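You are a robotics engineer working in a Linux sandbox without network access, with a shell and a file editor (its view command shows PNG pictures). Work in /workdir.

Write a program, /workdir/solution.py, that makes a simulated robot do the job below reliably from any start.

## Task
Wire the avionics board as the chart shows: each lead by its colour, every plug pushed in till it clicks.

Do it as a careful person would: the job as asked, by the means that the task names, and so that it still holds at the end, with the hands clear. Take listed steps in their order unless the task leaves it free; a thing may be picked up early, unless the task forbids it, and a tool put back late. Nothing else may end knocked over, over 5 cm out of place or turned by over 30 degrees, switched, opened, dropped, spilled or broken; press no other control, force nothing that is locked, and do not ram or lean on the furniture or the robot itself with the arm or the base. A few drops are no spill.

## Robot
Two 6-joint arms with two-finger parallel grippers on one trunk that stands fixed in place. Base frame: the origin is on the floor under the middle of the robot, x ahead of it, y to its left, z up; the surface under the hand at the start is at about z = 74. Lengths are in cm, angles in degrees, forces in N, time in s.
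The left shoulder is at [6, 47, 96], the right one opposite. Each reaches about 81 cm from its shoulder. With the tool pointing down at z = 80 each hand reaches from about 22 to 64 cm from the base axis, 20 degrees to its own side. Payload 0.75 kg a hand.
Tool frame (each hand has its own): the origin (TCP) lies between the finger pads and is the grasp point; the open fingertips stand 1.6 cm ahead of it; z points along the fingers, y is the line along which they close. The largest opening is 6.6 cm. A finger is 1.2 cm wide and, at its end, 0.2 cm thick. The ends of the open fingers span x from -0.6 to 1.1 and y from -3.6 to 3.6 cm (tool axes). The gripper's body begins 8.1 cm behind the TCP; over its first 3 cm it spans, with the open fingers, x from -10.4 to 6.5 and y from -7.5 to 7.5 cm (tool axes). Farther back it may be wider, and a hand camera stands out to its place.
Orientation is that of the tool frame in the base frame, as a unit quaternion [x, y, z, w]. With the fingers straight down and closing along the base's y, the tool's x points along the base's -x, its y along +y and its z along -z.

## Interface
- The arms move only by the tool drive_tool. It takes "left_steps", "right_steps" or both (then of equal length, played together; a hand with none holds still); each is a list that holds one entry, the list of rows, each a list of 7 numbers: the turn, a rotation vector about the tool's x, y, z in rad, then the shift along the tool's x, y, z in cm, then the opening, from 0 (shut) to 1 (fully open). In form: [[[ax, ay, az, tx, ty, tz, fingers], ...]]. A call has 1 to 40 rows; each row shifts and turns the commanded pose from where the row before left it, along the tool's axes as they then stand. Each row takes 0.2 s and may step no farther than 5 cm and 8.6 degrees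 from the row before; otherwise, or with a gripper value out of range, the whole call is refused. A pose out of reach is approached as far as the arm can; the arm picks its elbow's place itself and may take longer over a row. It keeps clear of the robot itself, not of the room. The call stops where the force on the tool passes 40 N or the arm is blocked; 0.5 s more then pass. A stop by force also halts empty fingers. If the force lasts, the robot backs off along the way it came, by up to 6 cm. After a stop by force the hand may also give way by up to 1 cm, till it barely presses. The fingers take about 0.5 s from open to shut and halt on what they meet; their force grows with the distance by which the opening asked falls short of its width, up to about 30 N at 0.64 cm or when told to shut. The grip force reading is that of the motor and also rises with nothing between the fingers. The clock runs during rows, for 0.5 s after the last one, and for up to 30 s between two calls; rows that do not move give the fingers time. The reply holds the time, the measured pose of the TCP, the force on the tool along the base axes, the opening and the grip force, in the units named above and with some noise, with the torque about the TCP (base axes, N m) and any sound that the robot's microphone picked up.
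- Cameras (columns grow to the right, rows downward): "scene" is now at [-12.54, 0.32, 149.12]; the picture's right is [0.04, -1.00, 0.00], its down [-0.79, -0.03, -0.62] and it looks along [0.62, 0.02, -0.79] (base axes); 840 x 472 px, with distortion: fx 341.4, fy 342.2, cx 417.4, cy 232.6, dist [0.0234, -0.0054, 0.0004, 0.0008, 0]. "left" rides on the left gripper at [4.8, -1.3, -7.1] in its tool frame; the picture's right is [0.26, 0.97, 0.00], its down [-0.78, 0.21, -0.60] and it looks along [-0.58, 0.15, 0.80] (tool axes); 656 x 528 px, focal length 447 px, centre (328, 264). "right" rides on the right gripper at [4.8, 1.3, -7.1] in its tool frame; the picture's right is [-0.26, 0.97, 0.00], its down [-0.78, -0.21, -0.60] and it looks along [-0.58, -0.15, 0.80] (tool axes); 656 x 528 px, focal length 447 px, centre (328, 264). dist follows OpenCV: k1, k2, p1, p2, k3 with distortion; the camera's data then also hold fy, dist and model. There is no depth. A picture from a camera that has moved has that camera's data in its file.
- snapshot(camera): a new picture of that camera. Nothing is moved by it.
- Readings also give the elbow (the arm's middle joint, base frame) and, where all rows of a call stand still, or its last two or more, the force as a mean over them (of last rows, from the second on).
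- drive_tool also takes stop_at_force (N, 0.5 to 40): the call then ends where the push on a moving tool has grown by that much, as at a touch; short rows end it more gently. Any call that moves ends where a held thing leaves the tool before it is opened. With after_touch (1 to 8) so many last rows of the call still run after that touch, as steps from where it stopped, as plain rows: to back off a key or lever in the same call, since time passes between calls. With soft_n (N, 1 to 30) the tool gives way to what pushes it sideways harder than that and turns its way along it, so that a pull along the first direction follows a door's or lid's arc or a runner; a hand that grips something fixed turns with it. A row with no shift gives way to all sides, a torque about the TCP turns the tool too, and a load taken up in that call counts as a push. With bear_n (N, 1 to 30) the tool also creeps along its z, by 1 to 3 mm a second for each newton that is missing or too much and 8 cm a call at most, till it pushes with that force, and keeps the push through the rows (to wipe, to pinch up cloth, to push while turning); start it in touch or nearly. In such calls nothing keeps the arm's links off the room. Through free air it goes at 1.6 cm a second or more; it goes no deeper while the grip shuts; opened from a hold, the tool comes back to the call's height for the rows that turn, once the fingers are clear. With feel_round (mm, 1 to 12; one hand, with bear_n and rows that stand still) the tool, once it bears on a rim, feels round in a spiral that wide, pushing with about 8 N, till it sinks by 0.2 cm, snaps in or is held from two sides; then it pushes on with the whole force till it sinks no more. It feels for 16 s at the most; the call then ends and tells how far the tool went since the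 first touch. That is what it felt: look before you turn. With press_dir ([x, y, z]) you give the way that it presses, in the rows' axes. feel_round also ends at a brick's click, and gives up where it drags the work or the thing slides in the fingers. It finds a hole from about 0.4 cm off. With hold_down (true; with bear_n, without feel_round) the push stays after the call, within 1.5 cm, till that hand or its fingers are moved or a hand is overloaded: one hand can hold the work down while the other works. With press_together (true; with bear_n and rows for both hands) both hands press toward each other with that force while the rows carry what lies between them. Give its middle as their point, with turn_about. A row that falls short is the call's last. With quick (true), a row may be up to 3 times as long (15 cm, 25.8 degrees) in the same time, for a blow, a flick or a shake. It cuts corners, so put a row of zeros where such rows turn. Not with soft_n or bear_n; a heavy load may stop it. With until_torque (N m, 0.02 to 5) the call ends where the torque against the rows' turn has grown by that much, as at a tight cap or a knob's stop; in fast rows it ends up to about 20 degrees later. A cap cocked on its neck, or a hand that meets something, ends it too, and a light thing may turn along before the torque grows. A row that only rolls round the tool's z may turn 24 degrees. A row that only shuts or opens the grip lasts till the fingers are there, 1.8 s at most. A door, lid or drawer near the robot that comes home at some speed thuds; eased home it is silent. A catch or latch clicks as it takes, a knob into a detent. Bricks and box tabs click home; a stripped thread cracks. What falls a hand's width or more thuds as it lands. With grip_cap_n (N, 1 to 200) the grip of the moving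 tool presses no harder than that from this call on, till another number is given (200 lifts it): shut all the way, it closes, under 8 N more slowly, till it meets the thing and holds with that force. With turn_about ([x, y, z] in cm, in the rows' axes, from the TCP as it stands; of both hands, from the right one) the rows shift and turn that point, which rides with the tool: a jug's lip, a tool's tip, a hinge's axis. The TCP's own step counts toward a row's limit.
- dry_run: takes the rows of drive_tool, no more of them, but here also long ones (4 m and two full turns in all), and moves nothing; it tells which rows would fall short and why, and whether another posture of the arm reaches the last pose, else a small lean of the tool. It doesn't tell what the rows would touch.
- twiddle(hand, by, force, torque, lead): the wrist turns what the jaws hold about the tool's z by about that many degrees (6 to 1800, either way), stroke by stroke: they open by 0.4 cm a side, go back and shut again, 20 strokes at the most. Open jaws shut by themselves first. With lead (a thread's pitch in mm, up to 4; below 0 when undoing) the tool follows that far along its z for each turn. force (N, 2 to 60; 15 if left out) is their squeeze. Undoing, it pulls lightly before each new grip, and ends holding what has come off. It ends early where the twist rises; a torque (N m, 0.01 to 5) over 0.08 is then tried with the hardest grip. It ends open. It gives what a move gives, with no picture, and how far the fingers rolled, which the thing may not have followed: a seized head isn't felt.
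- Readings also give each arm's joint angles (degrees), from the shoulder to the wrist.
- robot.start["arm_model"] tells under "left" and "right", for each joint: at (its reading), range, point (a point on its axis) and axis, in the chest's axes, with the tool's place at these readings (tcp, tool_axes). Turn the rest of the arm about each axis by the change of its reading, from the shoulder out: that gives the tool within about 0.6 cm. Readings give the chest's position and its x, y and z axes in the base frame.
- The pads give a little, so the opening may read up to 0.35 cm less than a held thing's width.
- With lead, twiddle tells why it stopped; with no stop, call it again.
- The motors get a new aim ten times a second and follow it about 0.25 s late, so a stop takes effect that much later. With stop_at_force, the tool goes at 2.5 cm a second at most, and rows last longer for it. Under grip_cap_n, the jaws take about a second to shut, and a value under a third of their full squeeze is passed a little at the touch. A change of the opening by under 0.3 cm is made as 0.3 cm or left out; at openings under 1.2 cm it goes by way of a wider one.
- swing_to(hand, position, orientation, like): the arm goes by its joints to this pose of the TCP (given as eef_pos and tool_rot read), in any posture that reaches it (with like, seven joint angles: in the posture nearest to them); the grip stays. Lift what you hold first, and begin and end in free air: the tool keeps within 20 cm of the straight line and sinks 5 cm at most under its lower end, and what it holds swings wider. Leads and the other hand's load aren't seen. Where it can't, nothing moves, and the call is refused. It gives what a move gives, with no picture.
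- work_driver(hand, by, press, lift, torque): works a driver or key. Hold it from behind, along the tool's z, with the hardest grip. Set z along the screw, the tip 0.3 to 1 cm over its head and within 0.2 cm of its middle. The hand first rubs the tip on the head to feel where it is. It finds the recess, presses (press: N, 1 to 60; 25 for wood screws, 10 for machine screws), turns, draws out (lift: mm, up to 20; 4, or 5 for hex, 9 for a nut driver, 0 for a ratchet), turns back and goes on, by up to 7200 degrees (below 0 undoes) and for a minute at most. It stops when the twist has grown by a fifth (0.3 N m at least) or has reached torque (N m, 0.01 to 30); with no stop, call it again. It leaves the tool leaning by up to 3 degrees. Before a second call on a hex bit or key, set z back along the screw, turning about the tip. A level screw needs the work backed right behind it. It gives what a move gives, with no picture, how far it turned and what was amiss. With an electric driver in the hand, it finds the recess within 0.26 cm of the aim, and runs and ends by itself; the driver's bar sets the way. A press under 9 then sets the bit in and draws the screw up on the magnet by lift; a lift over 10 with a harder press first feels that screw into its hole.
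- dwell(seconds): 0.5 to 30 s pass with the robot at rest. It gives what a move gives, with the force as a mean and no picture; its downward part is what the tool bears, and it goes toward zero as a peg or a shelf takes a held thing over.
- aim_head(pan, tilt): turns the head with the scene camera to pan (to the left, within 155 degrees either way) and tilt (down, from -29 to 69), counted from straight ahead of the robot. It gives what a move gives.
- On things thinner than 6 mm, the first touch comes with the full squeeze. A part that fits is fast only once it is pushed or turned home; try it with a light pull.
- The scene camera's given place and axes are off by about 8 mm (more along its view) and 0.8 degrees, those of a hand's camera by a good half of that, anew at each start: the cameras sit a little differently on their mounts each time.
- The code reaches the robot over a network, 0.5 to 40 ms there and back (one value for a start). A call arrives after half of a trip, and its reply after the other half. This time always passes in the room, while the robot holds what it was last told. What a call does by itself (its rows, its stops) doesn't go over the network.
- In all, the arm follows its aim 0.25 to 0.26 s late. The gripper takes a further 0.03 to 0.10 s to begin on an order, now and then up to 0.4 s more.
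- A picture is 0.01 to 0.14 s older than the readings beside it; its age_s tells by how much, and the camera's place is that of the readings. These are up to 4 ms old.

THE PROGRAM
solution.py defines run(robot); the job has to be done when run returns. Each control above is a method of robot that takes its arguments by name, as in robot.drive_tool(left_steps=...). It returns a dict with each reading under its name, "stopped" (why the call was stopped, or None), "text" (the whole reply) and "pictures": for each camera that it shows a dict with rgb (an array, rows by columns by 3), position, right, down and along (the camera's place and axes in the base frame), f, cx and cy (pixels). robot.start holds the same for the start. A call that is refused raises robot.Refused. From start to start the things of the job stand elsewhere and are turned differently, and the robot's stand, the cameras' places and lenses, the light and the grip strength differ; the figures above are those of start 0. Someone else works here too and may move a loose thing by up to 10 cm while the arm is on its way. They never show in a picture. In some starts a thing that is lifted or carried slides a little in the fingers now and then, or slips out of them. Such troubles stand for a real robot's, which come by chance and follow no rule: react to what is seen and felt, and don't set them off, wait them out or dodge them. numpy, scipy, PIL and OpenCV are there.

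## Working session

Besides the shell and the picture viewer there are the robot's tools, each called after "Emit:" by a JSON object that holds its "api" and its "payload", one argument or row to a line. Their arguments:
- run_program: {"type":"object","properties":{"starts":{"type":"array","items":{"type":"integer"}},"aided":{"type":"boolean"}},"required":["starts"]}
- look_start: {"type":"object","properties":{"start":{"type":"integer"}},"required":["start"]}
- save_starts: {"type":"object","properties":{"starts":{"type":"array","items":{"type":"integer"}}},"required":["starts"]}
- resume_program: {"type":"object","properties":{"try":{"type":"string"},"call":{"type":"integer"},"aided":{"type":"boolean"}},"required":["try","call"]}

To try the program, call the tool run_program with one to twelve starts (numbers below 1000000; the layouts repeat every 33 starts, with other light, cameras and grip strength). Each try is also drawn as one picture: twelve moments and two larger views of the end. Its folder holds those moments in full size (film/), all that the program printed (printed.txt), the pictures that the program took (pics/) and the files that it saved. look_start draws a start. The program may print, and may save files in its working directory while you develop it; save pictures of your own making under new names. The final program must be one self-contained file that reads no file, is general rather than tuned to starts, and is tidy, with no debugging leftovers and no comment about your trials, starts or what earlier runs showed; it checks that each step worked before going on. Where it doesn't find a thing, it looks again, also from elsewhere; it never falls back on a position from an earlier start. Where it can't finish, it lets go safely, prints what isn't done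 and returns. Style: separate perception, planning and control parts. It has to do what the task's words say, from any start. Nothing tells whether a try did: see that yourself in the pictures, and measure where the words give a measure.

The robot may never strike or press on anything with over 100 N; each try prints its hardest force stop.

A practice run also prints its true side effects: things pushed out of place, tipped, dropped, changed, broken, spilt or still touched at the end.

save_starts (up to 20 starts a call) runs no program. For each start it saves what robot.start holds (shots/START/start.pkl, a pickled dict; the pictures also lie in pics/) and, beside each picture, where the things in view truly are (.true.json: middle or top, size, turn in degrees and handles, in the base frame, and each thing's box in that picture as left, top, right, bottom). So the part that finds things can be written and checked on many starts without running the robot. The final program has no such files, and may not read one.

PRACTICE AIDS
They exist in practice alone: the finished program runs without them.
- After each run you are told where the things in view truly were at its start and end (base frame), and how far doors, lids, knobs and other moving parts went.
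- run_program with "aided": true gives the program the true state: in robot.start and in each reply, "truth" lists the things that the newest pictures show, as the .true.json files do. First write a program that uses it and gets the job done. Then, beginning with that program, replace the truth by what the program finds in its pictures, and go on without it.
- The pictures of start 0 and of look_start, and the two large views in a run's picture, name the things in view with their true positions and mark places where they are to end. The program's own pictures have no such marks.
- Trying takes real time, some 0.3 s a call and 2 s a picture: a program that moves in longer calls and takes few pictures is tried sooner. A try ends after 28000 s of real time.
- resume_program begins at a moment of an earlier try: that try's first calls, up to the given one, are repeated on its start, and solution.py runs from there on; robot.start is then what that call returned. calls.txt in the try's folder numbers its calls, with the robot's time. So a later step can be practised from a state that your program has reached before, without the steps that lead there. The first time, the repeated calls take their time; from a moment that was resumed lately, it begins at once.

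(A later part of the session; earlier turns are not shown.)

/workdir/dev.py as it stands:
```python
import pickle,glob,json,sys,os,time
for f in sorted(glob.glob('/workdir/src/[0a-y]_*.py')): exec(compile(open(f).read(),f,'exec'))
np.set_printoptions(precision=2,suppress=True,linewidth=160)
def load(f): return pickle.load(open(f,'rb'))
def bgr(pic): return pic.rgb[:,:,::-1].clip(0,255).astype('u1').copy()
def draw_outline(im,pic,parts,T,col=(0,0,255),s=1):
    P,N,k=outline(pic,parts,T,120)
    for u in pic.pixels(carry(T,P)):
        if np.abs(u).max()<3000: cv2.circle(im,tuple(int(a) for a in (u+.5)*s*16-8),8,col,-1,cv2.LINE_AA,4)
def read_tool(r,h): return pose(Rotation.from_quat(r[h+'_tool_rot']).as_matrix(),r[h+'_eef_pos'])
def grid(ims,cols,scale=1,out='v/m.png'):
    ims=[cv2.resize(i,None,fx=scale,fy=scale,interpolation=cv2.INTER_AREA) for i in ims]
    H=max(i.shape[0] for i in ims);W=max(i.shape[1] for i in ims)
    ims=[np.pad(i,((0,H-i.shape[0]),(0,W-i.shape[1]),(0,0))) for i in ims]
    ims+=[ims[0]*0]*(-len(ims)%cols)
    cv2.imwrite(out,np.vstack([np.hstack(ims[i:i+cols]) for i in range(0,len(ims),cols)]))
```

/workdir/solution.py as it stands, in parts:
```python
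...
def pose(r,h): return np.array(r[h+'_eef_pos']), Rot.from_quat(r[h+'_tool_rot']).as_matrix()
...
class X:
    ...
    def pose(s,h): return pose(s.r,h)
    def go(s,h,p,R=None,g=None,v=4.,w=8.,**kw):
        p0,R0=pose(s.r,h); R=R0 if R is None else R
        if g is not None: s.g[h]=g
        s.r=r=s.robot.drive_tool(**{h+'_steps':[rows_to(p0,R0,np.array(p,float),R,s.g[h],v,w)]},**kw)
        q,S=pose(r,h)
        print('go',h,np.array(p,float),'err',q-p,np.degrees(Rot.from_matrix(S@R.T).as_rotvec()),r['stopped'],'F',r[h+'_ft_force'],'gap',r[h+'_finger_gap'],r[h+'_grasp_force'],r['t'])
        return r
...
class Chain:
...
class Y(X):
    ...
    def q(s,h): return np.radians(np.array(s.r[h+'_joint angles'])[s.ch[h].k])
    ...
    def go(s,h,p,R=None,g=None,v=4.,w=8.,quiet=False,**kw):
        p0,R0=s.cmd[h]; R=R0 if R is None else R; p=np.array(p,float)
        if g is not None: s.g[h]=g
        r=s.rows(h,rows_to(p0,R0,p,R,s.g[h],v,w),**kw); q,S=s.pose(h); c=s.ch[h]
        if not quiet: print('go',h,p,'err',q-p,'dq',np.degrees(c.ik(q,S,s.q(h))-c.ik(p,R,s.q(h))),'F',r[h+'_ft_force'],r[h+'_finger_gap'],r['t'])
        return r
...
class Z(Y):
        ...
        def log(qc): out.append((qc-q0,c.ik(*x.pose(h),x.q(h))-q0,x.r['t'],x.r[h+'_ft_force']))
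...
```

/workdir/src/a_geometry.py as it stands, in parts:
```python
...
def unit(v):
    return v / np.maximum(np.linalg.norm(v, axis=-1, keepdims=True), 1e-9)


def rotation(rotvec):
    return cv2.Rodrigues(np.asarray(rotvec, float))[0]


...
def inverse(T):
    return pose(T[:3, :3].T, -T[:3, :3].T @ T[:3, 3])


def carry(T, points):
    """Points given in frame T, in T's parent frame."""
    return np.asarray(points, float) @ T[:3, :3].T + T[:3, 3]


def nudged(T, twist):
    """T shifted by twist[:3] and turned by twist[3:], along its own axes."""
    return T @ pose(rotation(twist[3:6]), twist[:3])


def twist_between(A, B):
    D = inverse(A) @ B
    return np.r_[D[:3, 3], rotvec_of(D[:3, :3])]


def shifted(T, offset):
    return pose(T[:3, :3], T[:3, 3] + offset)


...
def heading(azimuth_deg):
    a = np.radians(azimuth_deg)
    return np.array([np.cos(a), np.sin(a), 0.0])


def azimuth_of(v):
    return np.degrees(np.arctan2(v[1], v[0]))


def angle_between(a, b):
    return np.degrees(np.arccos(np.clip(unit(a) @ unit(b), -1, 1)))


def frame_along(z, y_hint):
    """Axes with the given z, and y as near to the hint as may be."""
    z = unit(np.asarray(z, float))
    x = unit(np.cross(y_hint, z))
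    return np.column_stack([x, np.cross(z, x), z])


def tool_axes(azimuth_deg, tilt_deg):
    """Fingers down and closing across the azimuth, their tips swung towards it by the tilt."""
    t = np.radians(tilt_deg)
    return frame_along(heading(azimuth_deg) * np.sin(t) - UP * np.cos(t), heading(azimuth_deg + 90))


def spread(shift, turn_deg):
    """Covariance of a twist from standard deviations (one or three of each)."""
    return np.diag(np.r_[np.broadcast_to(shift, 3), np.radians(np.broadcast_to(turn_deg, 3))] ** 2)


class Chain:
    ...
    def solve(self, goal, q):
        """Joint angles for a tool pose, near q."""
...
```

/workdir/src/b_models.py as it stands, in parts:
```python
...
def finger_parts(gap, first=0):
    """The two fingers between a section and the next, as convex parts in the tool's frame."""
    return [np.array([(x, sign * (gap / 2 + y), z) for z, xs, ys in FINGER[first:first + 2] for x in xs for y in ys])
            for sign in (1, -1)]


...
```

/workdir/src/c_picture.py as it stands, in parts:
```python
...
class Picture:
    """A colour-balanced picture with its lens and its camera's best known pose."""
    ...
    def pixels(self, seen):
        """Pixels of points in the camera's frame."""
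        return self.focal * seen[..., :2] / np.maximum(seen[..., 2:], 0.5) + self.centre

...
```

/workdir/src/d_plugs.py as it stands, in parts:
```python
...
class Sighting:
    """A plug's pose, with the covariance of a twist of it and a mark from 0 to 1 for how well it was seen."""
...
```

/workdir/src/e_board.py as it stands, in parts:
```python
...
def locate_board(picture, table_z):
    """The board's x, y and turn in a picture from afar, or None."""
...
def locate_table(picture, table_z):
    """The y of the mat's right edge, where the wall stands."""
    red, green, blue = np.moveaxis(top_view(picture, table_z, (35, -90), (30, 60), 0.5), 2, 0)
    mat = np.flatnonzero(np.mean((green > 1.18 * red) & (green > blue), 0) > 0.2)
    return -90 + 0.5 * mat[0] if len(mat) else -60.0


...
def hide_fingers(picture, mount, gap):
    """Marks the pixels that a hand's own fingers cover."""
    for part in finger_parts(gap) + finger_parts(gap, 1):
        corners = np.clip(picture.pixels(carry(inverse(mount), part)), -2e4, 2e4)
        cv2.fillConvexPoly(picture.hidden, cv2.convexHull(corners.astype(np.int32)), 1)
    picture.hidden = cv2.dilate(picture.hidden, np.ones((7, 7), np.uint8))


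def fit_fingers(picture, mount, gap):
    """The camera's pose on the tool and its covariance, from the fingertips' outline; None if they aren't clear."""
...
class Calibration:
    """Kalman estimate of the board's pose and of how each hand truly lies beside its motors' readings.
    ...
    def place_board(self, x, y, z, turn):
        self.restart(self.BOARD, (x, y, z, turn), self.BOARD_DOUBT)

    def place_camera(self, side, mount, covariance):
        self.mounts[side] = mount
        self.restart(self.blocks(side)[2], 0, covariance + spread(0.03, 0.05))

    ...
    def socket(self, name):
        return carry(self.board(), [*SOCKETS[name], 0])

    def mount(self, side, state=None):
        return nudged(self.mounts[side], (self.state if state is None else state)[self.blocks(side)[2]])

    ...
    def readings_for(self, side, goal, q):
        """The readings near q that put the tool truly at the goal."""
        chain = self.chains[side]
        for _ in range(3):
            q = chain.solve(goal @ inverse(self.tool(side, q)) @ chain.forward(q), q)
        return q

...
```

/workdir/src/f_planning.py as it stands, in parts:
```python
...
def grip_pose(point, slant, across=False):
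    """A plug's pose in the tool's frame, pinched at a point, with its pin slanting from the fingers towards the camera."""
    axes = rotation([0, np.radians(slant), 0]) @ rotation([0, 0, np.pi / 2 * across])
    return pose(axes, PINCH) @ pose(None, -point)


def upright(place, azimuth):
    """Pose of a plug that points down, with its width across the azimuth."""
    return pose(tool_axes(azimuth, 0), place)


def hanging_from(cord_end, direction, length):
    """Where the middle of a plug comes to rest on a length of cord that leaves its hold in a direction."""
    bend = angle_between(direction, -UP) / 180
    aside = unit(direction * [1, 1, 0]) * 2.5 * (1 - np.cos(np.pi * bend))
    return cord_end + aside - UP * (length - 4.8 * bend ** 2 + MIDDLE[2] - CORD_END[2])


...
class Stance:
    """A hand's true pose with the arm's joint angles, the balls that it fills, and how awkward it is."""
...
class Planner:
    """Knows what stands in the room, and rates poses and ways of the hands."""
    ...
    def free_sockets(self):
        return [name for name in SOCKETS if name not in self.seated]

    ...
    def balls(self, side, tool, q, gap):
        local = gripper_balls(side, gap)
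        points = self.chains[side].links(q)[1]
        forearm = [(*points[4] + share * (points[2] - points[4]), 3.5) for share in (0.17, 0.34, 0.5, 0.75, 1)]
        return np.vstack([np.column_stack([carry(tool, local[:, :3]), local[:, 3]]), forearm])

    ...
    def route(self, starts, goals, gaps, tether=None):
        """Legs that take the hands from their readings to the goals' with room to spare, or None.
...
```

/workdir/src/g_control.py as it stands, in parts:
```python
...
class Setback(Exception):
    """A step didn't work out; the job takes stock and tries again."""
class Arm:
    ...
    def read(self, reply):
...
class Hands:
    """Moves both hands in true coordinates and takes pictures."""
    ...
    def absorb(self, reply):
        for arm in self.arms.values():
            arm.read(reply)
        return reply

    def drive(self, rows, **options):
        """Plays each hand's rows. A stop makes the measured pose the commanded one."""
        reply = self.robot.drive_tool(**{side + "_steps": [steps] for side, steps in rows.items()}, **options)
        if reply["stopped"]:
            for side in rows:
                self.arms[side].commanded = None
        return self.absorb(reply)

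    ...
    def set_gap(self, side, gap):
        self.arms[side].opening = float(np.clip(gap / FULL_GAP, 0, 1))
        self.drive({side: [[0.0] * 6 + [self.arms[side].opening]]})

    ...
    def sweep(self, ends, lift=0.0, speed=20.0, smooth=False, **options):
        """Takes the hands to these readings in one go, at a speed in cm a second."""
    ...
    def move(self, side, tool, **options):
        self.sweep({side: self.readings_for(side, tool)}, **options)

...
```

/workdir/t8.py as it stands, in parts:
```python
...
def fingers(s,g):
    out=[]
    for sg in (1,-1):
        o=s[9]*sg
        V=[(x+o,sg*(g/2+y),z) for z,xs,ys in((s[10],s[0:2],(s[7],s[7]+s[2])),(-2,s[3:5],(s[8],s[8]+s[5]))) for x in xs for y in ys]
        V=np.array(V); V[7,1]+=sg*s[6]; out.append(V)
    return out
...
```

```bash
cd /workdir; ls runs/007_start17/pics | head -5; head -12 runs/007_start17/calls.txt; df -h . | tail -1
cat > src/h_skills.py <<'E'

# =============================================================================
# Skills: looking about, taking hold, pushing home
# =============================================================================

@dataclass
class Hold:
    """How a hand has its end of the lead: the plug's pose in the tool's frame, and whether it has only the cord."""
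    grip: np.ndarray
    by_cord: bool = False

    @property
    def across(self):
        return abs(self.grip[1, 0]) > 0.7

    def cord_end(self):
        return PINCH if self.by_cord else carry(self.grip, CORD_END)

    def free_length(self):
        return CORD_LENGTH - (CORD_END[2] - CORD_GRIP[2]) * self.by_cord


def gripped_width(plug, across):
    return plug.thickness if across else plug.width


def facing(plug_pose, azimuth):
    """A round plug's pose, rolled to suit a hand that comes along the azimuth."""
    return pose(frame_along(plug_pose[:3, 2], heading(azimuth + 90)), plug_pose[:3, 3])


def flipped(plug_pose):
    return plug_pose @ pose(rotation(np.pi * UP))


def cheapest(options, key=lambda option: option[0]):
    best = min(options, key=key, default=None)
    return None if best is None or key(best) == np.inf else best


class Skills:
    """The single steps of the job. Each checks its own outcome and raises Setback if it failed."""

    def __init__(self, robot):
        self.robot, self.hands = robot, Hands(robot)
        self.calibration, self.arms = self.hands.calibration, self.hands.arms
        self.planner, self.lead, self.holds, self.surveys = None, None, {}, {}

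    # ---- getting about

    def stance_now(self, side):
        tool, arm = self.hands.tool(side), self.arms[side]
        return Stance(side, tool, arm.q, self.planner.balls(side, tool, arm.q, arm.gap), 0.0)

    def anchors(self):
        return [self.calibration.socket(name) - CORD_END for name in self.lead.sockets if name in self.planner.seated]

    def overstretch(self, tools):
        ends = [carry(tools[side], hold.cord_end()) for side, hold in self.holds.items()] + self.anchors()
        length = min(hold.free_length() for hold in self.holds.values())
        return np.linalg.norm(ends[0] - ends[1]) - (length - 2) if len(ends) == 2 else -9

    def travel(self, tools, **options):
        """Takes hands to true poses by a free way."""
        goals = {side: self.hands.readings_for(side, tool) for side, tool in tools.items()}
        legs = self.planner.route({side: arm.q for side, arm in self.arms.items()}, goals,
                                  {side: arm.gap for side, arm in self.arms.items()}, self.overstretch if self.holds else None)
        if legs is None:
            raise Setback("no free way for the " + " and ".join(tools) + " hand")
        for ends, lift in legs:
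            self.hands.sweep(ends, lift, **options)

    @staticmethod
    def rest_pose(side):
        return pose(tool_axes(-25 * OUTWARD[side], 0), (30, 36 * OUTWARD[side], 100))

    def rest(self, *sides):
        self.travel({side: self.rest_pose(side) for side in sides})

    def viewing(self, side, target, axes, distance, dip=0.0):
        """Tool pose from which the camera sees a target at a distance, dip degrees under the picture's middle."""
        spot = carry(self.calibration.mount(side), distance * np.array([0, -np.sin(np.radians(dip)), np.cos(np.radians(dip))]))
        return pose(axes, target - axes @ spot)

    # ---- the board

    def find_board(self):
        for pan, tilt in ((0, 50), (-10, 44), (8, 56)):
            self.hands.absorb(self.robot.aim_head(pan=pan, tilt=tilt))
            picture = Picture(self.hands.snapshot("scene"))
            found = locate_board(picture, USUAL_TABLE_Z)
            if found is not None:
                self.calibration.place_board(found[0], found[1], USUAL_TABLE_Z + SOCKET_HEIGHT, found[2])
                return locate_table(picture, USUAL_TABLE_Z)
        raise Setback("the board is not to be seen")

    def measure_mount(self, side):
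        for turn in (0, 25, -25, 50):
            if turn:
                self.travel({side: self.rest_pose(side) @ pose(rotation(UP * np.radians(turn)))})
            found = fit_fingers(Picture(self.hands.snapshot(side)), self.calibration.mounts[side], self.arms[side].gap)
            if found:
                return self.calibration.place_camera(side, *found)
        raise Setback(f"the {side} camera doesn't show its fingertips")

    def study_board(self, side):
        """Looks at the board from several sides, which calibrates the arm."""
        middle, views, gains = self.calibration.board()[:3, 3], 0, []
        radial = azimuth_of(middle - self.arms[side].chain.shoulder)
        for turn, tilt, distance, dip in ((0, -5, 30, 0), (50, -15, 24, 0), (40, 42, 22, 16), (-35, 42, 22, 16), (-30, 5, 22, 0)):
            axes = tool_axes(radial + turn * OUTWARD[side], tilt)
            options = [self.planner.stance(side, self.viewing(side, middle + [-back, aside * OUTWARD[side], 0], axes, distance, dip), FULL_GAP)
                       for back in (0, 3) for aside in (2, 6, 10)]
            stance = cheapest(options, lambda option: option.cost)
            if stance:
                self.travel({side: stance.tool})
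                picture = self.hands.look(side)
                if self.calibration.observe(side, self.arms[side].q, picture, self.planner.free_sockets(), 5):
                    views += 1
                    gains.append(colour_gains(picture, self.calibration.board()))
        gains = [g for g in gains if g is not None]
        if views < 3 or not gains:
            raise Setback(f"the {side} camera doesn't show the sockets")
        self.hands.gains[side] = self.hands.gains[side] * np.median(gains, 0)

    def get_ready(self):
        for side in SIDES:
            self.arms[side].opening = 1.0
        self.hands.sweep({side: self.hands.readings_for(side, self.rest_pose(side)) for side in SIDES}, lift=3)
        self.planner = Planner(self.calibration, self.find_board())
        for side in SIDES:
            self.measure_mount(side)
            self.study_board(side)
            self.rest(side)

    # ---- taking a lead from the table

    def survey(self, side, forward=0, aside=0):
        """Sightings of the lead's plugs on one side of the board, and the picture."""
        target = np.array([38 + forward, self.calibration.board()[1, 3] + OUTWARD[side] * (33 + aside), self.planner.table_z])
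        stance = cheapest([self.planner.stance(side, self.viewing(side, target, tool_axes(15 * OUTWARD[side], tilt), 36), FULL_GAP)
                           for tilt in (-30, -20, -10, 0, 10)], lambda option: option.cost)
        if stance is None:
            return [], None
        self.arms[side].opening = 1.0
        self.travel({side: stance.tool})
        self.surveys[side] = picture = self.hands.look(side)
        return lying_plugs(picture, self.lead, self.planner.table_z), picture

    def table_grasps(self, side, sighting):
        """Costed ways to take a lying plug: the grip and the tool's pose."""
        plug = self.lead.plug
        direction = unit(sighting.pose[:3, 2] * [1, 1, 0])
        lying = pose(frame_along(direction, np.cross(direction, UP)), sighting.middle) @ pose(None, -MIDDLE)
        for slant, extra in ((SLANT, 0), (70, 16), (90, 14), (110, 18)):
            grip = grip_pose(PLUG_GRIP if slant == SLANT else MIDDLE, slant)
            tool = lying @ inverse(grip)
            lowest = carry(tool, np.vstack(finger_parts(0)))[:, 2].min()
            tool = shifted(tool, UP * max(0.0, sighting.middle[2] - plug.thickness / 2 + 0.03 - lowest))
            cost = extra + sum(self.planner.stance(side, shifted(tool, UP * up), plug.width + 1.3).cost for up in (0, 6)) / 2
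            yield cost, inverse(tool) @ lying, tool

    def take_from_table(self, side, sighting):
        plug = self.lead.plug
        doubt = spread((0.25, 1.2, 1.2), (8, 3, 3))
        for height in (6, 2):
            grasp = cheapest(self.table_grasps(side, sighting))
            if grasp is None:
                raise Setback("the plug lies out of reach")
            self.arms[side].opening = (plug.width + (2.5 if height > 3 else 1.3)) / FULL_GAP
            if height > 3:
                self.travel({side: shifted(grasp[2], UP * height)})
            else:
                self.hands.move(side, shifted(grasp[2], UP * height))
            sighting = find_plug(self.hands.look(side), self.lead, Sighting(sighting.pose, doubt))
            if sighting is None:
                self.hands.move(side, shifted(self.hands.tool(side), UP * 6))
                raise Setback("the plug isn't where it was")
            doubt = spread((0.15, 0.3, 0.3), (4, 3, 3))
        _, grip, tool = cheapest(self.table_grasps(side, sighting)) or grasp
        self.hands.settle(side, shifted(tool, UP * 1.5), PINCH, 0.2, 2)
        self.hands.move(side, tool, speed=5)
        self.hands.settle(side, tool, PINCH, 0.2, 2)
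        self.close_on(side, Hold(inverse(self.hands.tool(side)) @ tool @ grip))
        self.hands.move(side, shifted(self.hands.tool(side), UP * 6), speed=10)

    # ---- what is in hand

    def has_hold(self, side, hold):
        width = CORD_WIDTH if hold.by_cord else gripped_width(self.lead.plug, hold.across)
        return width - 0.33 < self.arms[side].gap < width + 0.15

    def close_on(self, side, hold):
        hold.grip[1, 3] = 0
        self.hands.set_gap(side, 0)
        if not self.has_hold(side, hold):
            gap = self.arms[side].gap
            self.hands.set_gap(side, self.lead.plug.width + 1.3)
            raise Setback(f"the {side} fingers closed to {gap:.2f} cm")
        self.holds[side] = hold

    def measure_hold(self, side, picture):
        """Updates where the plug sits in the fingers. Tells whether the picture showed it."""
        hold, tool = self.holds[side], self.hands.tool(side)
        axis = unit(hold.grip[:3, 2] * [1, 0, 1])
        square = pose(frame_along(axis, [0, 1, 0]), hold.grip[:3, 3] * [1, 0, 1])
        doubt = spread((0.25, 0.04, 0.3), (1.5, 4, 1.5))
        if hold.across:
            square, doubt = square @ pose(rotation(UP * np.pi / 2)), spread((0.04, 0.25, 0.3), (4, 1.5, 1.5))
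        seen = find_plug(picture, self.lead, Sighting(tool @ square, doubt))
        if seen:
            hold.grip = inverse(tool) @ seen.pose
        return seen is not None

    def let_go(self, side):
        """Opens a hand and draws it back."""
        hold = self.holds.pop(side)
        self.hands.set_gap(side, gripped_width(self.lead.plug, hold.across) + 0.8)
        tool = self.hands.tool(side)
        self.hands.move(side, shifted(tool, -3.5 * tool[:3, 2] + 1.5 * UP), speed=10)

    # ---- from hand to hand

    def free_end(self, tool, hold):
        """Where the far plug should hang from a hand that alone has the lead."""
        plug = tool @ hold.grip
        middle = hanging_from(carry(tool, hold.cord_end()), -plug[:3, 2], hold.free_length())
        return upright(middle + UP * MIDDLE[2], azimuth_of(plug[:3, 1]) - 90)

    def hanging_grasps(self, side, plug_pose, grip, others, azimuths):
        """Stances in which a hand would have a hanging plug by this grip."""
        plugs = [facing(plug_pose, a) for a in azimuths] if self.lead.plug.round else [plug_pose, flipped(plug_pose)]
        for plug in plugs:
            tool = plug @ inverse(grip)
            stance = self.planner.stance(side, tool, 4, others)
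            if stance.cost < np.inf:
                stance.cost += self.planner.stance(side, self.stand_off(tool, 8), 4, others).cost / 2
            yield stance

    @staticmethod
    def stand_off(tool, distance):
        return shifted(tool, distance * (0.25 * UP - unit(tool[:3, 2] * [1, 1, 0])))

    def present(self, holder, grip):
        """Holds the lead so that its free end hangs over the board, where the other hand can take it by this grip."""
        hold, board, taker = self.holds[holder], self.calibration.board()[:3, 3], OTHER[holder]
        options = []
        for back, aside, azimuth in product((4, 9), (-5, 2, 9), range(-20, 101, 20)):
            axes = pose(tool_axes(-azimuth * OUTWARD[holder], 30))
            place = np.array([max(30, board[0] - back), board[1] + aside, board[2] + 15])
            stance = self.planner.stance(holder, shifted(axes, place - carry(self.free_end(axes, hold), MIDDLE)), 1.2)
            if stance.cost < 15:
                azimuths = -OUTWARD[taker] * np.arange(0, 101, 20)
                grasps = self.hanging_grasps(taker, self.free_end(stance.tool, hold), grip, [stance], azimuths)
                options += [(stance.cost + grasp.cost, stance.tool, grasp.tool) for grasp in grasps]
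        best = cheapest(options)
        if best is None:
            raise Setback("no place to pass the lead")
        now = self.hands.tool(holder)
        if now[2, 3] < best[1][2, 3] - 8:
            self.hoist(holder, best[1])
        self.travel({holder: best[1]}, speed=20, smooth=True)
        return best[2]

    def hoist(self, side, goal):
        """Lifts the lead to the goal's height, as near above where it lies as the arm can."""
        now = self.hands.tool(side)
        back = -(now @ self.holds[side].grip)[:3, 2] * [1, 1, 0]
        options = []
        for ahead, share, tilt in product((0, 8, 16), (0, 0.3, 0.6), (0, 15, 30)):
            place = (1 - share) * (now[:3, 3] + ahead * back) + share * goal[:3, 3]
            tool = pose(tool_axes(azimuth_of(now[:3, 1]) - 90, tilt), (*place[:2], goal[2, 3]))
            options.append((self.planner.stance(side, tool, 1.2).cost + 10 * share - 0.1 * ahead, tool))
        best = cheapest(options)
        if best:
            self.travel({side: best[1]}, speed=20, smooth=True)

    def take_hanging(self, side, expected, grip, tool, by_cord=False):
        """Takes a plug that hangs about where expected, by this grip and from about this tool pose."""
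        holder = self.stance_now(OTHER[side])
        for distance, doubt in ((10, None), (4.5, spread(0.5, (3, 3, 12))), (0, spread(0.25, (2, 2, 8)))):
            self.arms[side].opening = (4.5 if distance > 5 else 3.5) / FULL_GAP
            if distance > 5:
                self.travel({side: self.stand_off(tool, distance)})
            else:
                self.hands.move(side, self.stand_off(tool, distance), speed=12)
            seen = find_plug(self.hands.look(side), self.lead, expected if doubt is None else Sighting(expected.pose, doubt))
            if seen is None:
                raise Setback("the hanging plug is not to be seen")
            expected, azimuth = seen, azimuth_of(tool[:3, 2])
            stance = cheapest(self.hanging_grasps(side, seen.pose, grip, [holder], [azimuth]), lambda option: option.cost)
            if stance is None:
                raise Setback("the plug hangs out of reach")
            tool = stance.tool
        self.hands.settle(side, tool, PINCH, 0.2, 2)
        self.close_on(side, Hold(inverse(self.hands.tool(side)) @ tool @ grip, by_cord))

    # ---- plugging in

    def seatings(self, side, socket, grip, seated):
        """Stances with a plug in this grip home in the socket."""
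        board = azimuth_of(self.calibration.board()[:3, 0])
        if self.lead.plug.round:
            grip = pose(frame_along(grip[:3, 2], [0, 1, 0]), grip[:3, 3])
        gap = gripped_width(self.lead.plug, Hold(grip).across) + 0.5
        for azimuth in range(-100, 101, 10) if self.lead.plug.round else (0, 180):
            tool = upright(self.calibration.socket(socket), board + azimuth) @ inverse(grip)
            yield self.planner.stance(side, tool, gap, seated=seated)

    def waiting_places(self, side, working):
        """Costed poses in which a hand keeps its end near while the other works in the given stance."""
        hold = self.holds[side]
        others = [working] + [self.planner.stance(working.side, shifted(working.tool, up * UP - back * working.tool[:3, 2]), 2)
                              for up, back in ((7, 0), (1.5, 3.5))]
        anchor = carry(working.tool, self.holds[working.side].cord_end())
        grip = pose(frame_along(hold.grip[:3, 2], [0, 1, 0]), hold.grip[:3, 3])
        for bearing, (radius, height), azimuth in product(range(30, 211, 20), ((14, 6), (12, 10), (11, 5)), range(-10, 111, 20)):
            if hold.by_cord:
                radius, height = radius - 2, min(height, 7)
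            place = anchor + radius * heading(bearing * OUTWARD[side]) + height * UP
            axes = upright((0, 0, 0), -azimuth * OUTWARD[side]) @ inverse(grip)
            stance = self.planner.stance(side, shifted(axes, place - carry(axes, hold.cord_end())), 1.2, others)
            yield stance.cost + 0.1 * np.linalg.norm(place - self.hands.tool(side)[:3, 3]), stance.tool

    def push_home(self, side, socket, tool):
        """From above the socket: sees where plug and socket are, pushes the plug in and lets it go."""
        plug, hold = self.lead.plug, self.holds[side]
        azimuth = azimuth_of((tool @ hold.grip)[:3, 1]) - 90

        def hover(height):
            return upright(self.calibration.socket(socket) + (plug.pin_length + height) * UP, azimuth) @ inverse(hold.grip)

        self.hands.move(side, hover(0.9), speed=10)
        picture = self.hands.look(side)
        if not self.measure_hold(side, picture):
            raise Setback("the plug is not to be seen in the fingers")
        self.calibration.observe(side, self.arms[side].q, picture, [socket], 1)
        self.hands.settle(side, hover(0.3), carry(hold.grip, plug.tip), 0.13)
        down = self.hands.tool(side)[:3, :3].T @ -UP
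        reply = self.hands.drive({side: [[0.0] * 7] * 3}, bear_n=18, feel_round=5, press_dir=[*map(float, down)])
        if "snap" not in str(reply.get("heard")):
            self.hands.move(side, hover(2), speed=5)
            raise Setback(f"no click from {socket}")
        self.planner.seated[socket] = plug
        self.let_go(side)
E
cat > dbg.py <<'E'

# ---- debugging hooks (development only)
import pickle, time
np.set_printoptions(precision=2, suppress=True, linewidth=200)
LOG = []; D = {'n': 0, 't': 0, 'truth': None, 'calls': 0}
def say(*a): print('%5.0f c%d' % (D['t'], D['calls']), *a)
class Spy:
    def __init__(s, robot): s._r = robot; s.start = robot.start; s.Refused = robot.Refused
    def __getattr__(s, name):
        f = getattr(s._r, name)
        def call(**kw):
            r = f(**kw); D['calls'] += 1; D['t'] = r.get('t', D['t'])
            if name == 'snapshot':
                D['n'] += 1; D['truth'] = r.get('truth'); p = r['pictures'][kw['camera']]
                D['meta'] = {k: v for k, v in p.items() if k != 'rgb'}; D['cam'] = kw['camera']
            else:
                ex = [l for l in r['text'].split('\n') if l and not l.startswith(('t:', 'left_', 'right_', 'chest', 'head ', 'left joints', 'right joints'))]
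                if ex: say('>>', ' | '.join(ex)[:230])
                LOG.append(('call', D['calls'], name, {k: v for k, v in r.items() if k not in ('pictures', 'truth')}))
            return r
        return call
_look = Hands.look
def look(s, side):
    p = _look(s, side); p.n = D['n']; p.truth = D['truth']; p.call = D['calls']
    LOG.append(('look', D['n'], dict(side=side, call=D['calls'], meta=D['meta'], pose=p.pose, gains=s.gains[side], mount=s.calibration.mount(side), gap=s.arms[side].gap, q=s.arms[side].q, truth=D['truth'], board=s.calibration.board(), tool=s.tool(side))))
    return p
Hands.look = look
def true_plug(p, lead, middle):
    ts = [t for t in (p.truth or []) if t['name'] == lead.colour + ' plug']
    return min(ts, key=lambda t: np.linalg.norm(np.array(t['centre']) - middle), default=None)
_find = find_plug
def find_plug(p, lead, expected):
    s = _find(p, lead, expected); LOG.append(('find', p.n, lead.colour, (expected.pose, expected.covariance), s and (s.pose, s.covariance, s.mark)))
    if s is None: say('pic', p.n, 'no', lead.colour, 'expected', expected.middle); return s
    c = carry(s.pose, (lead.plug.tip + CORD_END) / 2); t = true_plug(p, lead, c)
    say('pic', p.n, lead.colour, 'mark %.2f' % s.mark, 'at', s.middle, 'moved', s.middle - expected.middle, 'tilt %.0f' % angle_between(s.pose[:3, 2], -UP),
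        '' if lead.plug.round else 'roll %.0f' % np.degrees(twist_between(expected.pose, s.pose)[5]), *(('err', c - t['centre'], t['tilt']) if t else ()))
    return s
_observe = Calibration.observe
def observe(s, side, q, p, names, least):
    before = inverse(s.tool(side, q)) @ s.board(); n = _observe(s, side, q, p, names, least)
    at = [*SOCKETS[names[0]], 0] if len(names) == 1 else [0, 0, 0]
    say('pic', p.n, side, 'sockets', n, 'shift', s.tool(side, q)[:3, :3] @ (carry(inverse(s.tool(side, q)) @ s.board(), at) - carry(before, at)), 'board', s.state[:3], '%.1f' % np.degrees(s.state[3]))
    return n
Calibration.observe = observe
_close = Skills.close_on
def close_on(s, side, hold):
    try: _close(s, side, hold)
    finally: say('closed', side, s.arms[side].gap, 'grip', carry(hold.grip, PLUG_GRIP), 'slant %.0f' % angle_between(hold.grip[:3, 2], UP), 'az %.0f' % azimuth_of(s.hands.tool(side)[:3, 2]))
Skills.close_on = close_on
_settle = Hands.settle
def settle(s, side, tool, point, *a):
    c = D['calls']; _settle(s, side, tool, point, *a); LOG.append(('settle', D['calls'] - c, carry(s.tool(side), point) - carry(tool, point)))
    if a and a[0] < .18: say('settled', D['calls'] - c, carry(s.tool(side), point) - carry(tool, point), 'az %.0f' % azimuth_of(tool[:3, 2]), 'q', np.degrees(s.arms[side].q).round())
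Hands.settle = settle
def dump(k=None, name='log.pkl'):
    st = k and dict(state=k.calibration.state, cov=k.calibration.covariance, mounts=k.calibration.mounts, gains=k.hands.gains, wall=k.planner and k.planner.wall_y)
    pickle.dump((LOG, st), open(name, 'wb'))
def scene(k): k.hands.snapshot('scene'); say('pic', D['n'], 'scene')
E
cat > exp.py <<'E'
def run(robot):
    k = Skills(Spy(robot))
    try:
        k.get_ready()
        for lead, side in ((CHART[0], 'left'),):
            k.lead = lead
            found, pic = k.survey(side); say([(s.middle, round(s.mark, 2)) for s in found])
            s = min(found, key=lambda s: min(g[0] for g in k.table_grasps(side, s)))
            k.take_from_table(side, s); k.measure_hold(side, k.hands.look(side))
            grip = grip_pose(PLUG_GRIP, SLANT); o = OTHER[side]
            tool = k.present(side, grip)
            exp = Sighting(k.free_end(k.hands.tool(side), k.holds[side]), spread((2, 2, 1.5), (4, 4, 25)))
            k.arms[o].opening = .7; k.travel({o: k.stand_off(tool, 10)})
            for i in range(4):
                find_plug(k.hands.look(o), lead, exp); k.hands.wait(0.5 + .13 * i)
            scene(k)
            k.take_hanging(o, exp, grip, tool); k.measure_hold(o, k.hands.look(o))
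            w = cheapest(k.seatings(side, 'ELEVATOR', k.holds[side].grip, {}), lambda s: s.cost)
            wait = cheapest(k.waiting_places(o, w)); say('wait', wait[0], wait[1][:3, 3], azimuth_of(wait[1][:3, 2]))
            k.travel({side: shifted(w.tool, 7 * UP), o: wait[1]}, speed=15); scene(k)
            k.push_home(side, 'ELEVATOR', w.tool); k.rest(side)
            w = cheapest(k.seatings(o, 'CH3', k.holds[o].grip, k.planner.seated), lambda s: s.cost)
            k.travel({o: shifted(w.tool, 7 * UP)}, speed=15); scene(k)
            k.push_home(o, 'CH3', w.tool); k.rest(o); scene(k)
            k.travel({o: k.viewing(o, k.calibration.board()[:3, 3] + 3 * UP, tool_axes(20, 20), 28)}); k.hands.look(o)
    finally:
        dump(k)
E
cat > build.sh <<'E'
#!/bin/bash
# build.sh [extra files]: concatenates the sources into solution.py
cd /workdir; cat src/[0a-y]_*.py "$@" > solution.py; python -m py_compile solution.py
E
chmod +x build.sh; ./build.sh dbg.py exp.py
cat > fake.py <<'E'
# kinematic stand-in for the robot: catches plain programming errors before a real run
exec(open('dev.py').read())
d=load('shots/17/start.pkl')
class Fake:
    start=d
    class Refused(Exception): pass
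    def __init__(s): s.r={k:v for k,v in d.items() if k!='pictures'}; s.r['stopped']=None; s.r['text']=''; s.ch={h:Chain(d['arm_model'][h],pose(None,[0,0,96])) for h in SIDES}
    def snapshot(s,camera): return {'pictures':d['pictures']}
    def aim_head(s,**k): return s.r
    def dwell(s,**k): return s.r
    def drive_tool(s,**k):
        for h in SIDES:
            if h+'_steps' in k:
                T=read_tool(s.r,h); q=np.radians(s.r[h+'_joint angles']); m=s.ch[h].moving; assert len(k[h+'_steps'][0])<=40
                for w in k[h+'_steps'][0]: T=nudged(T,np.r_[w[3:6],w[:3]]); q[m]=s.ch[h].solve(T,q[m])
                s.r[h+'_eef_pos']=T[:3,3]; s.r[h+'_tool_rot']=Rotation.from_matrix(T[:3,:3]).as_quat(); s.r[h+'_joint angles']=np.degrees(q); s.r[h+'_finger_gap']=w[6]*6.6 or 1.05
        s.r['t']+=.5+.2*len(k.get('left_steps',k.get('right_steps'))[0]); s.r['heard']='snap'
        return dict(s.r)
Calibration.observe=lambda *a:9
colour_gains=lambda *a:np.ones(3)
find_plug=lambda p,l,e:Sighting(e.pose,e.covariance,1)
lying_plugs=lambda p,l,z:[Sighting(pose(frame_along([-1,0,0],[0,-1,0]),(27,38,74.6)),None,1)]
exec(open('dbg.py').read()); exec(open(sys.argv[1]).read()); t=time.time(); run(Fake()); print('cpu',time.time()-t)
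E
python fake.py exp.py | cut -c1-150
```

```text
000_left.json
000_left.png
000_right.json
000_right.png
000_scene.json
1 2.2 s drive_tool
2 4.3 s drive_tool
3 4.3 s snapshot
4 5.3 s drive_tool
5 6.0 s drive_tool
6 6.1 s snapshot
7 7.2 s drive_tool
8 8.0 s drive_tool
9 8.0 s snapshot
10 8.9 s drive_tool
11 8.9 s snapshot
12 10.1 s drive_tool
/dev/vda        252G  1.8G   80G   3% /
    5 c8 pic 5 left sockets 9 shift [0. 0. 0.] board [44.85 -3.6  77.2 ] 0.0
    7 c10 pic 6 left sockets 9 shift [0. 0. 0.] board [44.85 -3.6  77.2 ] 0.0
    9 c12 pic 7 left sockets 9 shift [0. 0. 0.] board [44.85 -3.6  77.2 ] 0.0
   13 c14 pic 8 left sockets 9 shift [0. 0. 0.] board [44.85 -3.6  77.2 ] 0.0
   15 c16 pic 9 left sockets 9 shift [0. 0. 0.] board [44.85 -3.6  77.2 ] 0.0
   20 c20 pic 11 right sockets 9 shift [0. 0. 0.] board [44.85 -3.6  77.2 ] 0.0
   22 c22 pic 12 right sockets 9 shift [0. 0. 0.] board [44.85 -3.6  77.2 ] 0.0
   24 c24 pic 13 right sockets 9 shift [0. 0. 0.] board [44.85 -3.6  77.2 ] 0.0
   28 c26 pic 14 right sockets 9 shift [0. 0. 0.] board [44.85 -3.6  77.2 ] 0.0
   30 c28 pic 15 right sockets 9 shift [0. 0. 0.] board [44.85 -3.6  77.2 ] 0.0
   35 c31 [(array([28.3, 38. , 74.6]), 1)]
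   37 c33 pic 17 orange mark 1.00 at [28.3 38.  74.6] moved [0. 0. 0.] tilt 90 
   37 c35 pic 18 orange mark 1.00 at [28.3 38.  74.6] moved [0. 0. 0.] tilt 90 
   42 c41 closed left 1.05 grip [0.29 0.01 1.09] slant 50 az 180
   43 c43 pic 19 orange mark 1.00 at [28.31 38.23 81.07] moved [0. 0. 0.] tilt 90 
   53 c47 pic 20 orange mark 1.00 at [40.9  -1.88 92.11] moved [0. 0. 0.] tilt 0 
   53 c49 pic 21 orange mark 1.00 at [40.9  -1.88 92.11] moved [0. 0. 0.] tilt 0 
   53 c51 pic 22 orange mark 1.00 at [40.9  -1.88 92.11] moved [0. 0. 0.] tilt 0 
   53 c53 pic 23 orange mark 1.00 at [40.9  -1.88 92.11] moved [0. 0. 0.] tilt 0 
   53 c55 pic 24 scene
   54 c57 pic 25 orange mark 1.00 at [40.9  -1.88 92.11] moved [0. 0. 0.] tilt 0 
   55 c59 pic 26 orange mark 1.00 at [40.9  -1.88 92.11] moved [0. 0. 0.] tilt 0 
   56 c61 pic 27 orange mark 1.00 at [40.9  -1.88 92.11] moved [0. 0. 0.] tilt 0 
   58 c64 closed right 1.05 grip [ 0.13 -0.    0.63] slant 50 az 80
   58 c65 pic 28 orange mark 1.00 at [40.91 -1.88 92.11] moved [0. 0. 0.] tilt 0 
   58 c65 wait 1.0955367044208462 [ 47.88 -10.25  89.21] 110.00000003758393
   60 c67 pic 29 scene
   61 c69 pic 30 orange mark 1.00 at [51.57  1.32 80.24] moved [0. 0. 0.] tilt 0 
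   61 c69 pic 30 left sockets 9 shift [0. 0. 0.] board [44.85 -3.6  77.2 ] 0.0
   64 c73 settled 4 [-0.14 -0.41  0.9 ] az -10 q [ 55.  50.  72. -65.  36.  93.]
   71 c79 pic 31 scene
   72 c81 pic 32 orange mark 1.00 at [47.13 -5.23 80.6 ] moved [0. 0. 0.] tilt 0 
   72 c81 pic 32 right sockets 9 shift [0. 0. 0.] board [44.85 -3.6  77.2 ] 0.0
   75 c85 settled 4 [0.51 0.08 1.09] az 100 q [  31.   48.   76.   63.   53. -108.]
   81 c90 pic 33 scene
cpu 6.237458944320679
```

Emit:
{"api": "run_program", "payload": {
  "starts": [17],
  "aided": true
}}

```text
start 17: the program crashed; ended at 104 s after 74 calls; force stops 0; side effects: av orange lead a is still touched; av orange lead b is still touched; picture: runs/011_start17/film.png
truly, at the start (base frame, cm): yellow lead middle [49.0, 31.3, 74.3]; yellow plug middle [35.5, 27.9, 74.6], turned -78.0 degrees; yellow plug middle [62.8, 33.6, 74.6], turned -78.0 degrees; green lead middle [37.3, -26.2, 74.3]; green plug middle [23.7, -23.1, 74.6], turned -101.0 degrees; green plug middle [51.1, -28.3, 74.6], turned -101.0 degrees; orange lead middle [41.3, 41.1, 74.3]; orange plug middle [27.6, 38.3, 74.6], turned -81.0 degrees; orange plug middle [55.1, 42.7, 74.6], turned -81.0 degrees; blue lead middle [38.1, -33.8, 74.3]; blue plug middle [24.1, -33.4, 74.6], turned -89.0 degrees; blue plug middle [52.0, -33.1, 74.6], turned -89.0 degrees; white lead middle [38.4, 22.5, 74.3]; white plug middle [24.7, 22.6, 74.5], turned -94.0 degrees; white plug middle [52.1, 21.8, 74.5], turned -90.0 degrees; red lead middle [41.4, -44.5, 74.3]
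truly, at the end (base frame, cm): yellow lead middle [49.0, 31.3, 74.3]; yellow plug middle [35.5, 27.9, 74.6], turned -78.0 degrees; yellow plug middle [62.8, 33.6, 74.6], turned -78.0 degrees; green lead middle [37.3, -26.2, 74.3]; green plug middle [23.7, -23.1, 74.6], turned -101.0 degrees; green plug middle [51.1, -28.3, 74.6], turned -101.0 degrees; orange lead middle [47.8, -3.4, 86.9]; orange plug middle [48.5, 1.0, 78.5], turned -103.0 degrees; orange plug middle [46.3, -10.4, 87.8], turned -79.0 degrees; blue lead middle [38.1, -33.8, 74.3]; blue plug middle [24.1, -33.4, 74.6], turned -89.0 degrees; blue plug middle [52.0, -33.1, 74.6], turned -89.0 degrees; white lead middle [38.4, 22.5, 74.3]; white plug middle [24.7, 22.6, 74.5], turned -94.0 degrees; white plug middle [52.1, 21.8, 74.5], turned -90.0 degrees; red lead middle [41.4, -44.5, 74.3]
55.31, 42.68, 74.58]), 0.7), (array([53.13, 42.13, 74.65]), 0.59)]
   45 c33 pic 17 orange mark 0.93 at [27.32 38.45 74.44] moved [-0.06  0.12 -0.15] tilt 89  err [-0.53  0.11 -0.16] 90
   46 c35 pic 18 orange mark 0.93 at [27.44 38.37 74.37] moved [ 0.12 -0.08 -0.07] tilt 89  err [-0.41  0.03 -0.23] 90
   51 c41 closed left 1.06 grip [-0.01  0.01  1.19] slant 50 az -171
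   52 c43 pic 19 orange mark 0.94 at [27.46 38.25 80.48] moved [0.01 0.   0.04] tilt 89  err [-0.48  0.12 -0.23] 91
   64 c47 pic 20 orange mark 0.98 at [38.16 -0.99 91.69] moved [-0.55  0.82 -0.44] tilt 1  err [-0.35  0.42 -0.06] 2
   65 c49 pic 21 orange mark 0.98 at [38.06 -1.07 91.68] moved [-0.64  0.74 -0.45] tilt 1  err [-0.44  0.34 -0.07] 2
   66 c51 pic 22 orange mark 0.98 at [38.05 -1.07 91.68] moved [-0.66  0.74 -0.45] tilt 1  err [-0.45  0.34 -0.07] 2
   68 c53 pic 23 orange mark 0.97 at [38.07 -0.97 91.64] moved [-0.63  0.84 -0.49] tilt 1  err [-0.43  0.33 -0.11] 2
   70 c55 pic 24 scene
   71 c57 pic 25 orange mark 0.97 at [38.08 -0.96 91.72] moved [-0.63  0.85 -0.41] tilt 1  err [-0.43  0.34 -0.03] 2
   72 c59 pic 26 orange mark 0.98 at [38.04 -0.97 91.7 ] moved [-0.04 -0.01 -0.03] tilt 1  err [-0.46  0.33 -0.05] 2
   74 c61 pic 27 orange mark 0.91 at [38.06 -1.08 91.78] moved [ 0.02 -0.11  0.08] tilt 1  err [-0.45  0.22  0.03] 2
   76 c63 closed right 1.04 grip [ 0.26 -0.01  0.82] slant 50 az 82
   76 c64 pic 28 orange mark 0.91 at [38.1  -1.22 91.82] moved [-0.03 -0.14  0.03] tilt 2  err [-0.41  0.09  0.07] 2
   76 c64 wait 1.2002685018066348 [ 45.9  -10.52  89.38] 110.27575192304056
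   80 c66 pic 29 scene
   81 c68 pic 30 orange mark 0.90 at [49.89  0.97 80.75] moved [0.01 0.   0.  ] tilt 2  err [-0.32  0.07 -0.  ] 3
   81 c68 pic 30 left sockets 1 shift [-0.02  0.07 -0.05] board [42.86 -3.93 77.2 ] -0.1
   84 c72 settled 4 [ 0.07  0.06 -0.01] az -10 q [ 56.  50.  75. -68.  37.  98.]
  102 c73 >> the left tool went since the first touch: [-0.63, 0.16, -0.15]
Traceback (most recent call last):
  File "solution.py", line 1484, in run
    k.push_home(side, 'ELEVATOR', w.tool); k.rest(side)
    ~~~~~~~~~~~^^^^^^^^^^^^^^^^^^^^^^^^^^
  File "solution.py", line 1402, in push_home
    raise Setback(f"no click from {socket}")
<run_path>.Setback: no click from ELEVATOR
```

```bash
cd /workdir; head -c 4000 runs/011*/printed.txt; ls runs/011*/pics | tail -4
```

```text
    7 c8 pic 5 left sockets 13 shift [-2.15 -1.72  0.24] board [43.77 -3.55 77.2 ] -0.1
    9 c10 pic 6 left sockets 8 shift [-0.07  0.11 -0.09] board [43.68 -3.39 77.24] -0.4
   12 c12 pic 7 left sockets 6 shift [ 0.35 -0.13  0.32] board [43.62 -3.45 77.22] 0.4
   16 c14 pic 8 left sockets 9 shift [-0.11  0.05 -0.07] board [43.6  -3.46 77.16] 0.5
   18 c16 pic 9 left sockets 10 shift [ 0.11  0.19 -0.09] board [43.6  -3.41 77.15] 0.6
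   24 c20 pic 11 right sockets 12 shift [-0.57  1.03  0.23] board [43.29 -3.63 77.14] 0.3
   26 c22 pic 12 right sockets 9 shift [ 0.   -0.36 -0.05] board [42.97 -3.88 77.17] -0.1
   29 c24 pic 13 right sockets 5 shift [-0.08 -0.02 -0.04] board [42.95 -3.88 77.2 ] -0.1
   34 c26 pic 14 right sockets 8 shift [ 0.17 -0.    0.11] board [42.9  -3.92 77.19] -0.2
   36 c28 pic 15 right sockets 11 shift [ 0.09 -0.09  0.  ] board [42.88 -3.94 77.19] -0.2
   41 c31 [(array([54.2 , 42.45, 74.58]), 0.93), (array([27.38, 38.33, 74.59]), 0.76), (array([29.25, 38.31, 74.57]), 0.72), (array([55.31, 42.68, 74.58]), 0.7), (array([53.13, 42.13, 74.65]), 0.59)]
   45 c33 pic 17 orange mark 0.93 at [27.32 38.45 74.44] moved [-0.06  0.12 -0.15] tilt 89  err [-0.53  0.11 -0.16] 90
   46 c35 pic 18 orange mark 0.93 at [27.44 38.37 74.37] moved [ 0.12 -0.08 -0.07] tilt 89  err [-0.41  0.03 -0.23] 90
   51 c41 closed left 1.06 grip [-0.01  0.01  1.19] slant 50 az -171
   52 c43 pic 19 orange mark 0.94 at [27.46 38.25 80.48] moved [0.01 0.   0.04] tilt 89  err [-0.48  0.12 -0.23] 91
   64 c47 pic 20 orange mark 0.98 at [38.16 -0.99 91.69] moved [-0.55  0.82 -0.44] tilt 1  err [-0.35  0.42 -0.06] 2
   65 c49 pic 21 orange mark 0.98 at [38.06 -1.07 91.68] moved [-0.64  0.74 -0.45] tilt 1  err [-0.44  0.34 -0.07] 2
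   66 c51 pic 22 orange mark 0.98 at [38.05 -1.07 91.68] moved [-0.66  0.74 -0.45] tilt 1  err [-0.45  0.34 -0.07] 2
   68 c53 pic 23 orange mark 0.97 at [38.07 -0.97 91.64] moved [-0.63  0.84 -0.49] tilt 1  err [-0.43  0.33 -0.11] 2
   70 c55 pic 24 scene
   71 c57 pic 25 orange mark 0.97 at [38.08 -0.96 91.72] moved [-0.63  0.85 -0.41] tilt 1  err [-0.43  0.34 -0.03] 2
   72 c59 pic 26 orange mark 0.98 at [38.04 -0.97 91.7 ] moved [-0.04 -0.01 -0.03] tilt 1  err [-0.46  0.33 -0.05] 2
   74 c61 pic 27 orange mark 0.91 at [38.06 -1.08 91.78] moved [ 0.02 -0.11  0.08] tilt 1  err [-0.45  0.22  0.03] 2
   76 c63 closed right 1.04 grip [ 0.26 -0.01  0.82] slant 50 az 82
   76 c64 pic 28 orange mark 0.91 at [38.1  -1.22 91.82] moved [-0.03 -0.14  0.03] tilt 2  err [-0.41  0.09  0.07] 2
   76 c64 wait 1.2002685018066348 [ 45.9  -10.52  89.38] 110.27575192304056
   80 c66 pic 29 scene
   81 c68 pic 30 orange mark 0.90 at [49.89  0.97 80.75] moved [0.01 0.   0.  ] tilt 2  err [-0.32  0.07 -0.  ] 3
   81 c68 pic 30 left sockets 1 shift [-0.02  0.07 -0.05] board [42.86 -3.93 77.2 ] -0.1
   84 c72 settled 4 [ 0.07  0.06 -0.01] az -10 q [ 56.  50.  75. -68.  37.  98.]
  102 c73 >> the left tool went since the first touch: [-0.63, 0.16, -0.15]
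Traceback (most recent call last):
  File "solution.py", line 1484, in run
    k.push_home(side, 'ELEVATOR', w.tool); k.rest(side)
    ~~~~~~~~~~~^^^^^^^^^^^^^^^^^^^^^^^^^^
  File "solution.py", line 1402, in push_home
    raise Setback(f"no click from {socket}")
<run_path>.Setback: no click from ELEVATOR
077_scene.json
077_scene.png
079_left.json
079_left.png
```

```bash
cd /workdir; wc -l src/*.py dbg.py exp.py | tail -12; ls runs/011*/pics/*.png | tail -12 | xargs -n1 basename | tr '\n' ' '; ls runs/011*/film | tr '\n' ' '
cat >> dev.py <<'E'
class Run:
    def __init__(s,name):
        s.dir=glob.glob(f'runs/{name}*')[0]; s.log,s.st=load(s.dir+'/log.pkl')
        s.looks={e[1]:e[2] for e in s.log if e[0]=='look'}; s.finds=[e[1:] for e in s.log if e[0]=='find']
        s.files=[f for f in sorted(glob.glob(s.dir+'/pics/*.png')) if not os.path.basename(f).startswith('000')]
    def raw(s,n): return cv2.imread(s.files[n-1])
    def pic(s,n):
        L=s.looks[n]; p=Picture({**L['meta'],'rgb':s.raw(n)[:,:,::-1]},L['gains']); p.pose=L['pose']; hide_fingers(p,L['mount'],L['gap']); return p
    def show(s,n,mask=False):
        if n not in s.looks: im=s.raw(n); im=cv2.resize(im[60:324,256:584],None,fx=2,fy=2,interpolation=cv2.INTER_CUBIC)
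        else:
            p=s.pic(n); im=bgr(p)
            if mask: im[cv2.morphologyEx(p.hidden,cv2.MORPH_GRADIENT,np.ones((2,2)))>0]=(0,255,255)
            for m,col,e,r in s.finds:
                if m==n:
                    plug=[l for l in CHART if l.colour==col][0].plug
                    draw_outline(im,p,plug.parts,inverse(p.pose)@(r[0] if r else e[0]),(255,255,0) if r else (255,0,255))
            P=carry(inverse(p.pose)@s.looks[n]['board'],[(*v,0) for v in SOCKETS.values()])
            for u in p.pixels(P[P[:,2]>3]): cv2.drawMarker(im,tuple(int(a) for a in np.rint(u)),(0,0,255),cv2.MARKER_CROSS,7)
            im=im[::-1,::-1].copy()
        cv2.putText(im,str(n),(5,25),0,.9,(0,0,255),2); return im
E
cat > show.py <<'E'
exec(open('dev.py').read())
r=Run(sys.argv[1]); grid([r.show(int(n),'m' in sys.argv[2]) for n in sys.argv[4:]],int(sys.argv[2].strip('m')),float(sys.argv[3]))
E
python show.py 011 3m 0.9 7 16 20 24 28 30
```

```text
   11 src/0_head.py
  162 src/a_geometry.py
  101 src/b_models.py
  147 src/c_picture.py
  163 src/d_plugs.py
  205 src/e_board.py
  146 src/f_planning.py
  124 src/g_control.py
  345 src/h_skills.py
   59 dbg.py
   27 exp.py
 1490 total
050_left.png 056_right.png 058_right.png 060_right.png 062_right.png 065_scene.png 067_right.png 069_right.png 071_right.png 075_right.png 077_scene.png 079_left.png 00_0s.png 01_4s.png 02_16s.png 03_22s.png 04_36s.png 05_45s.png 06_57s.png 07_64s.png 08_70s.png 09_76s.png 10_103s.png 11_104s.png 
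```

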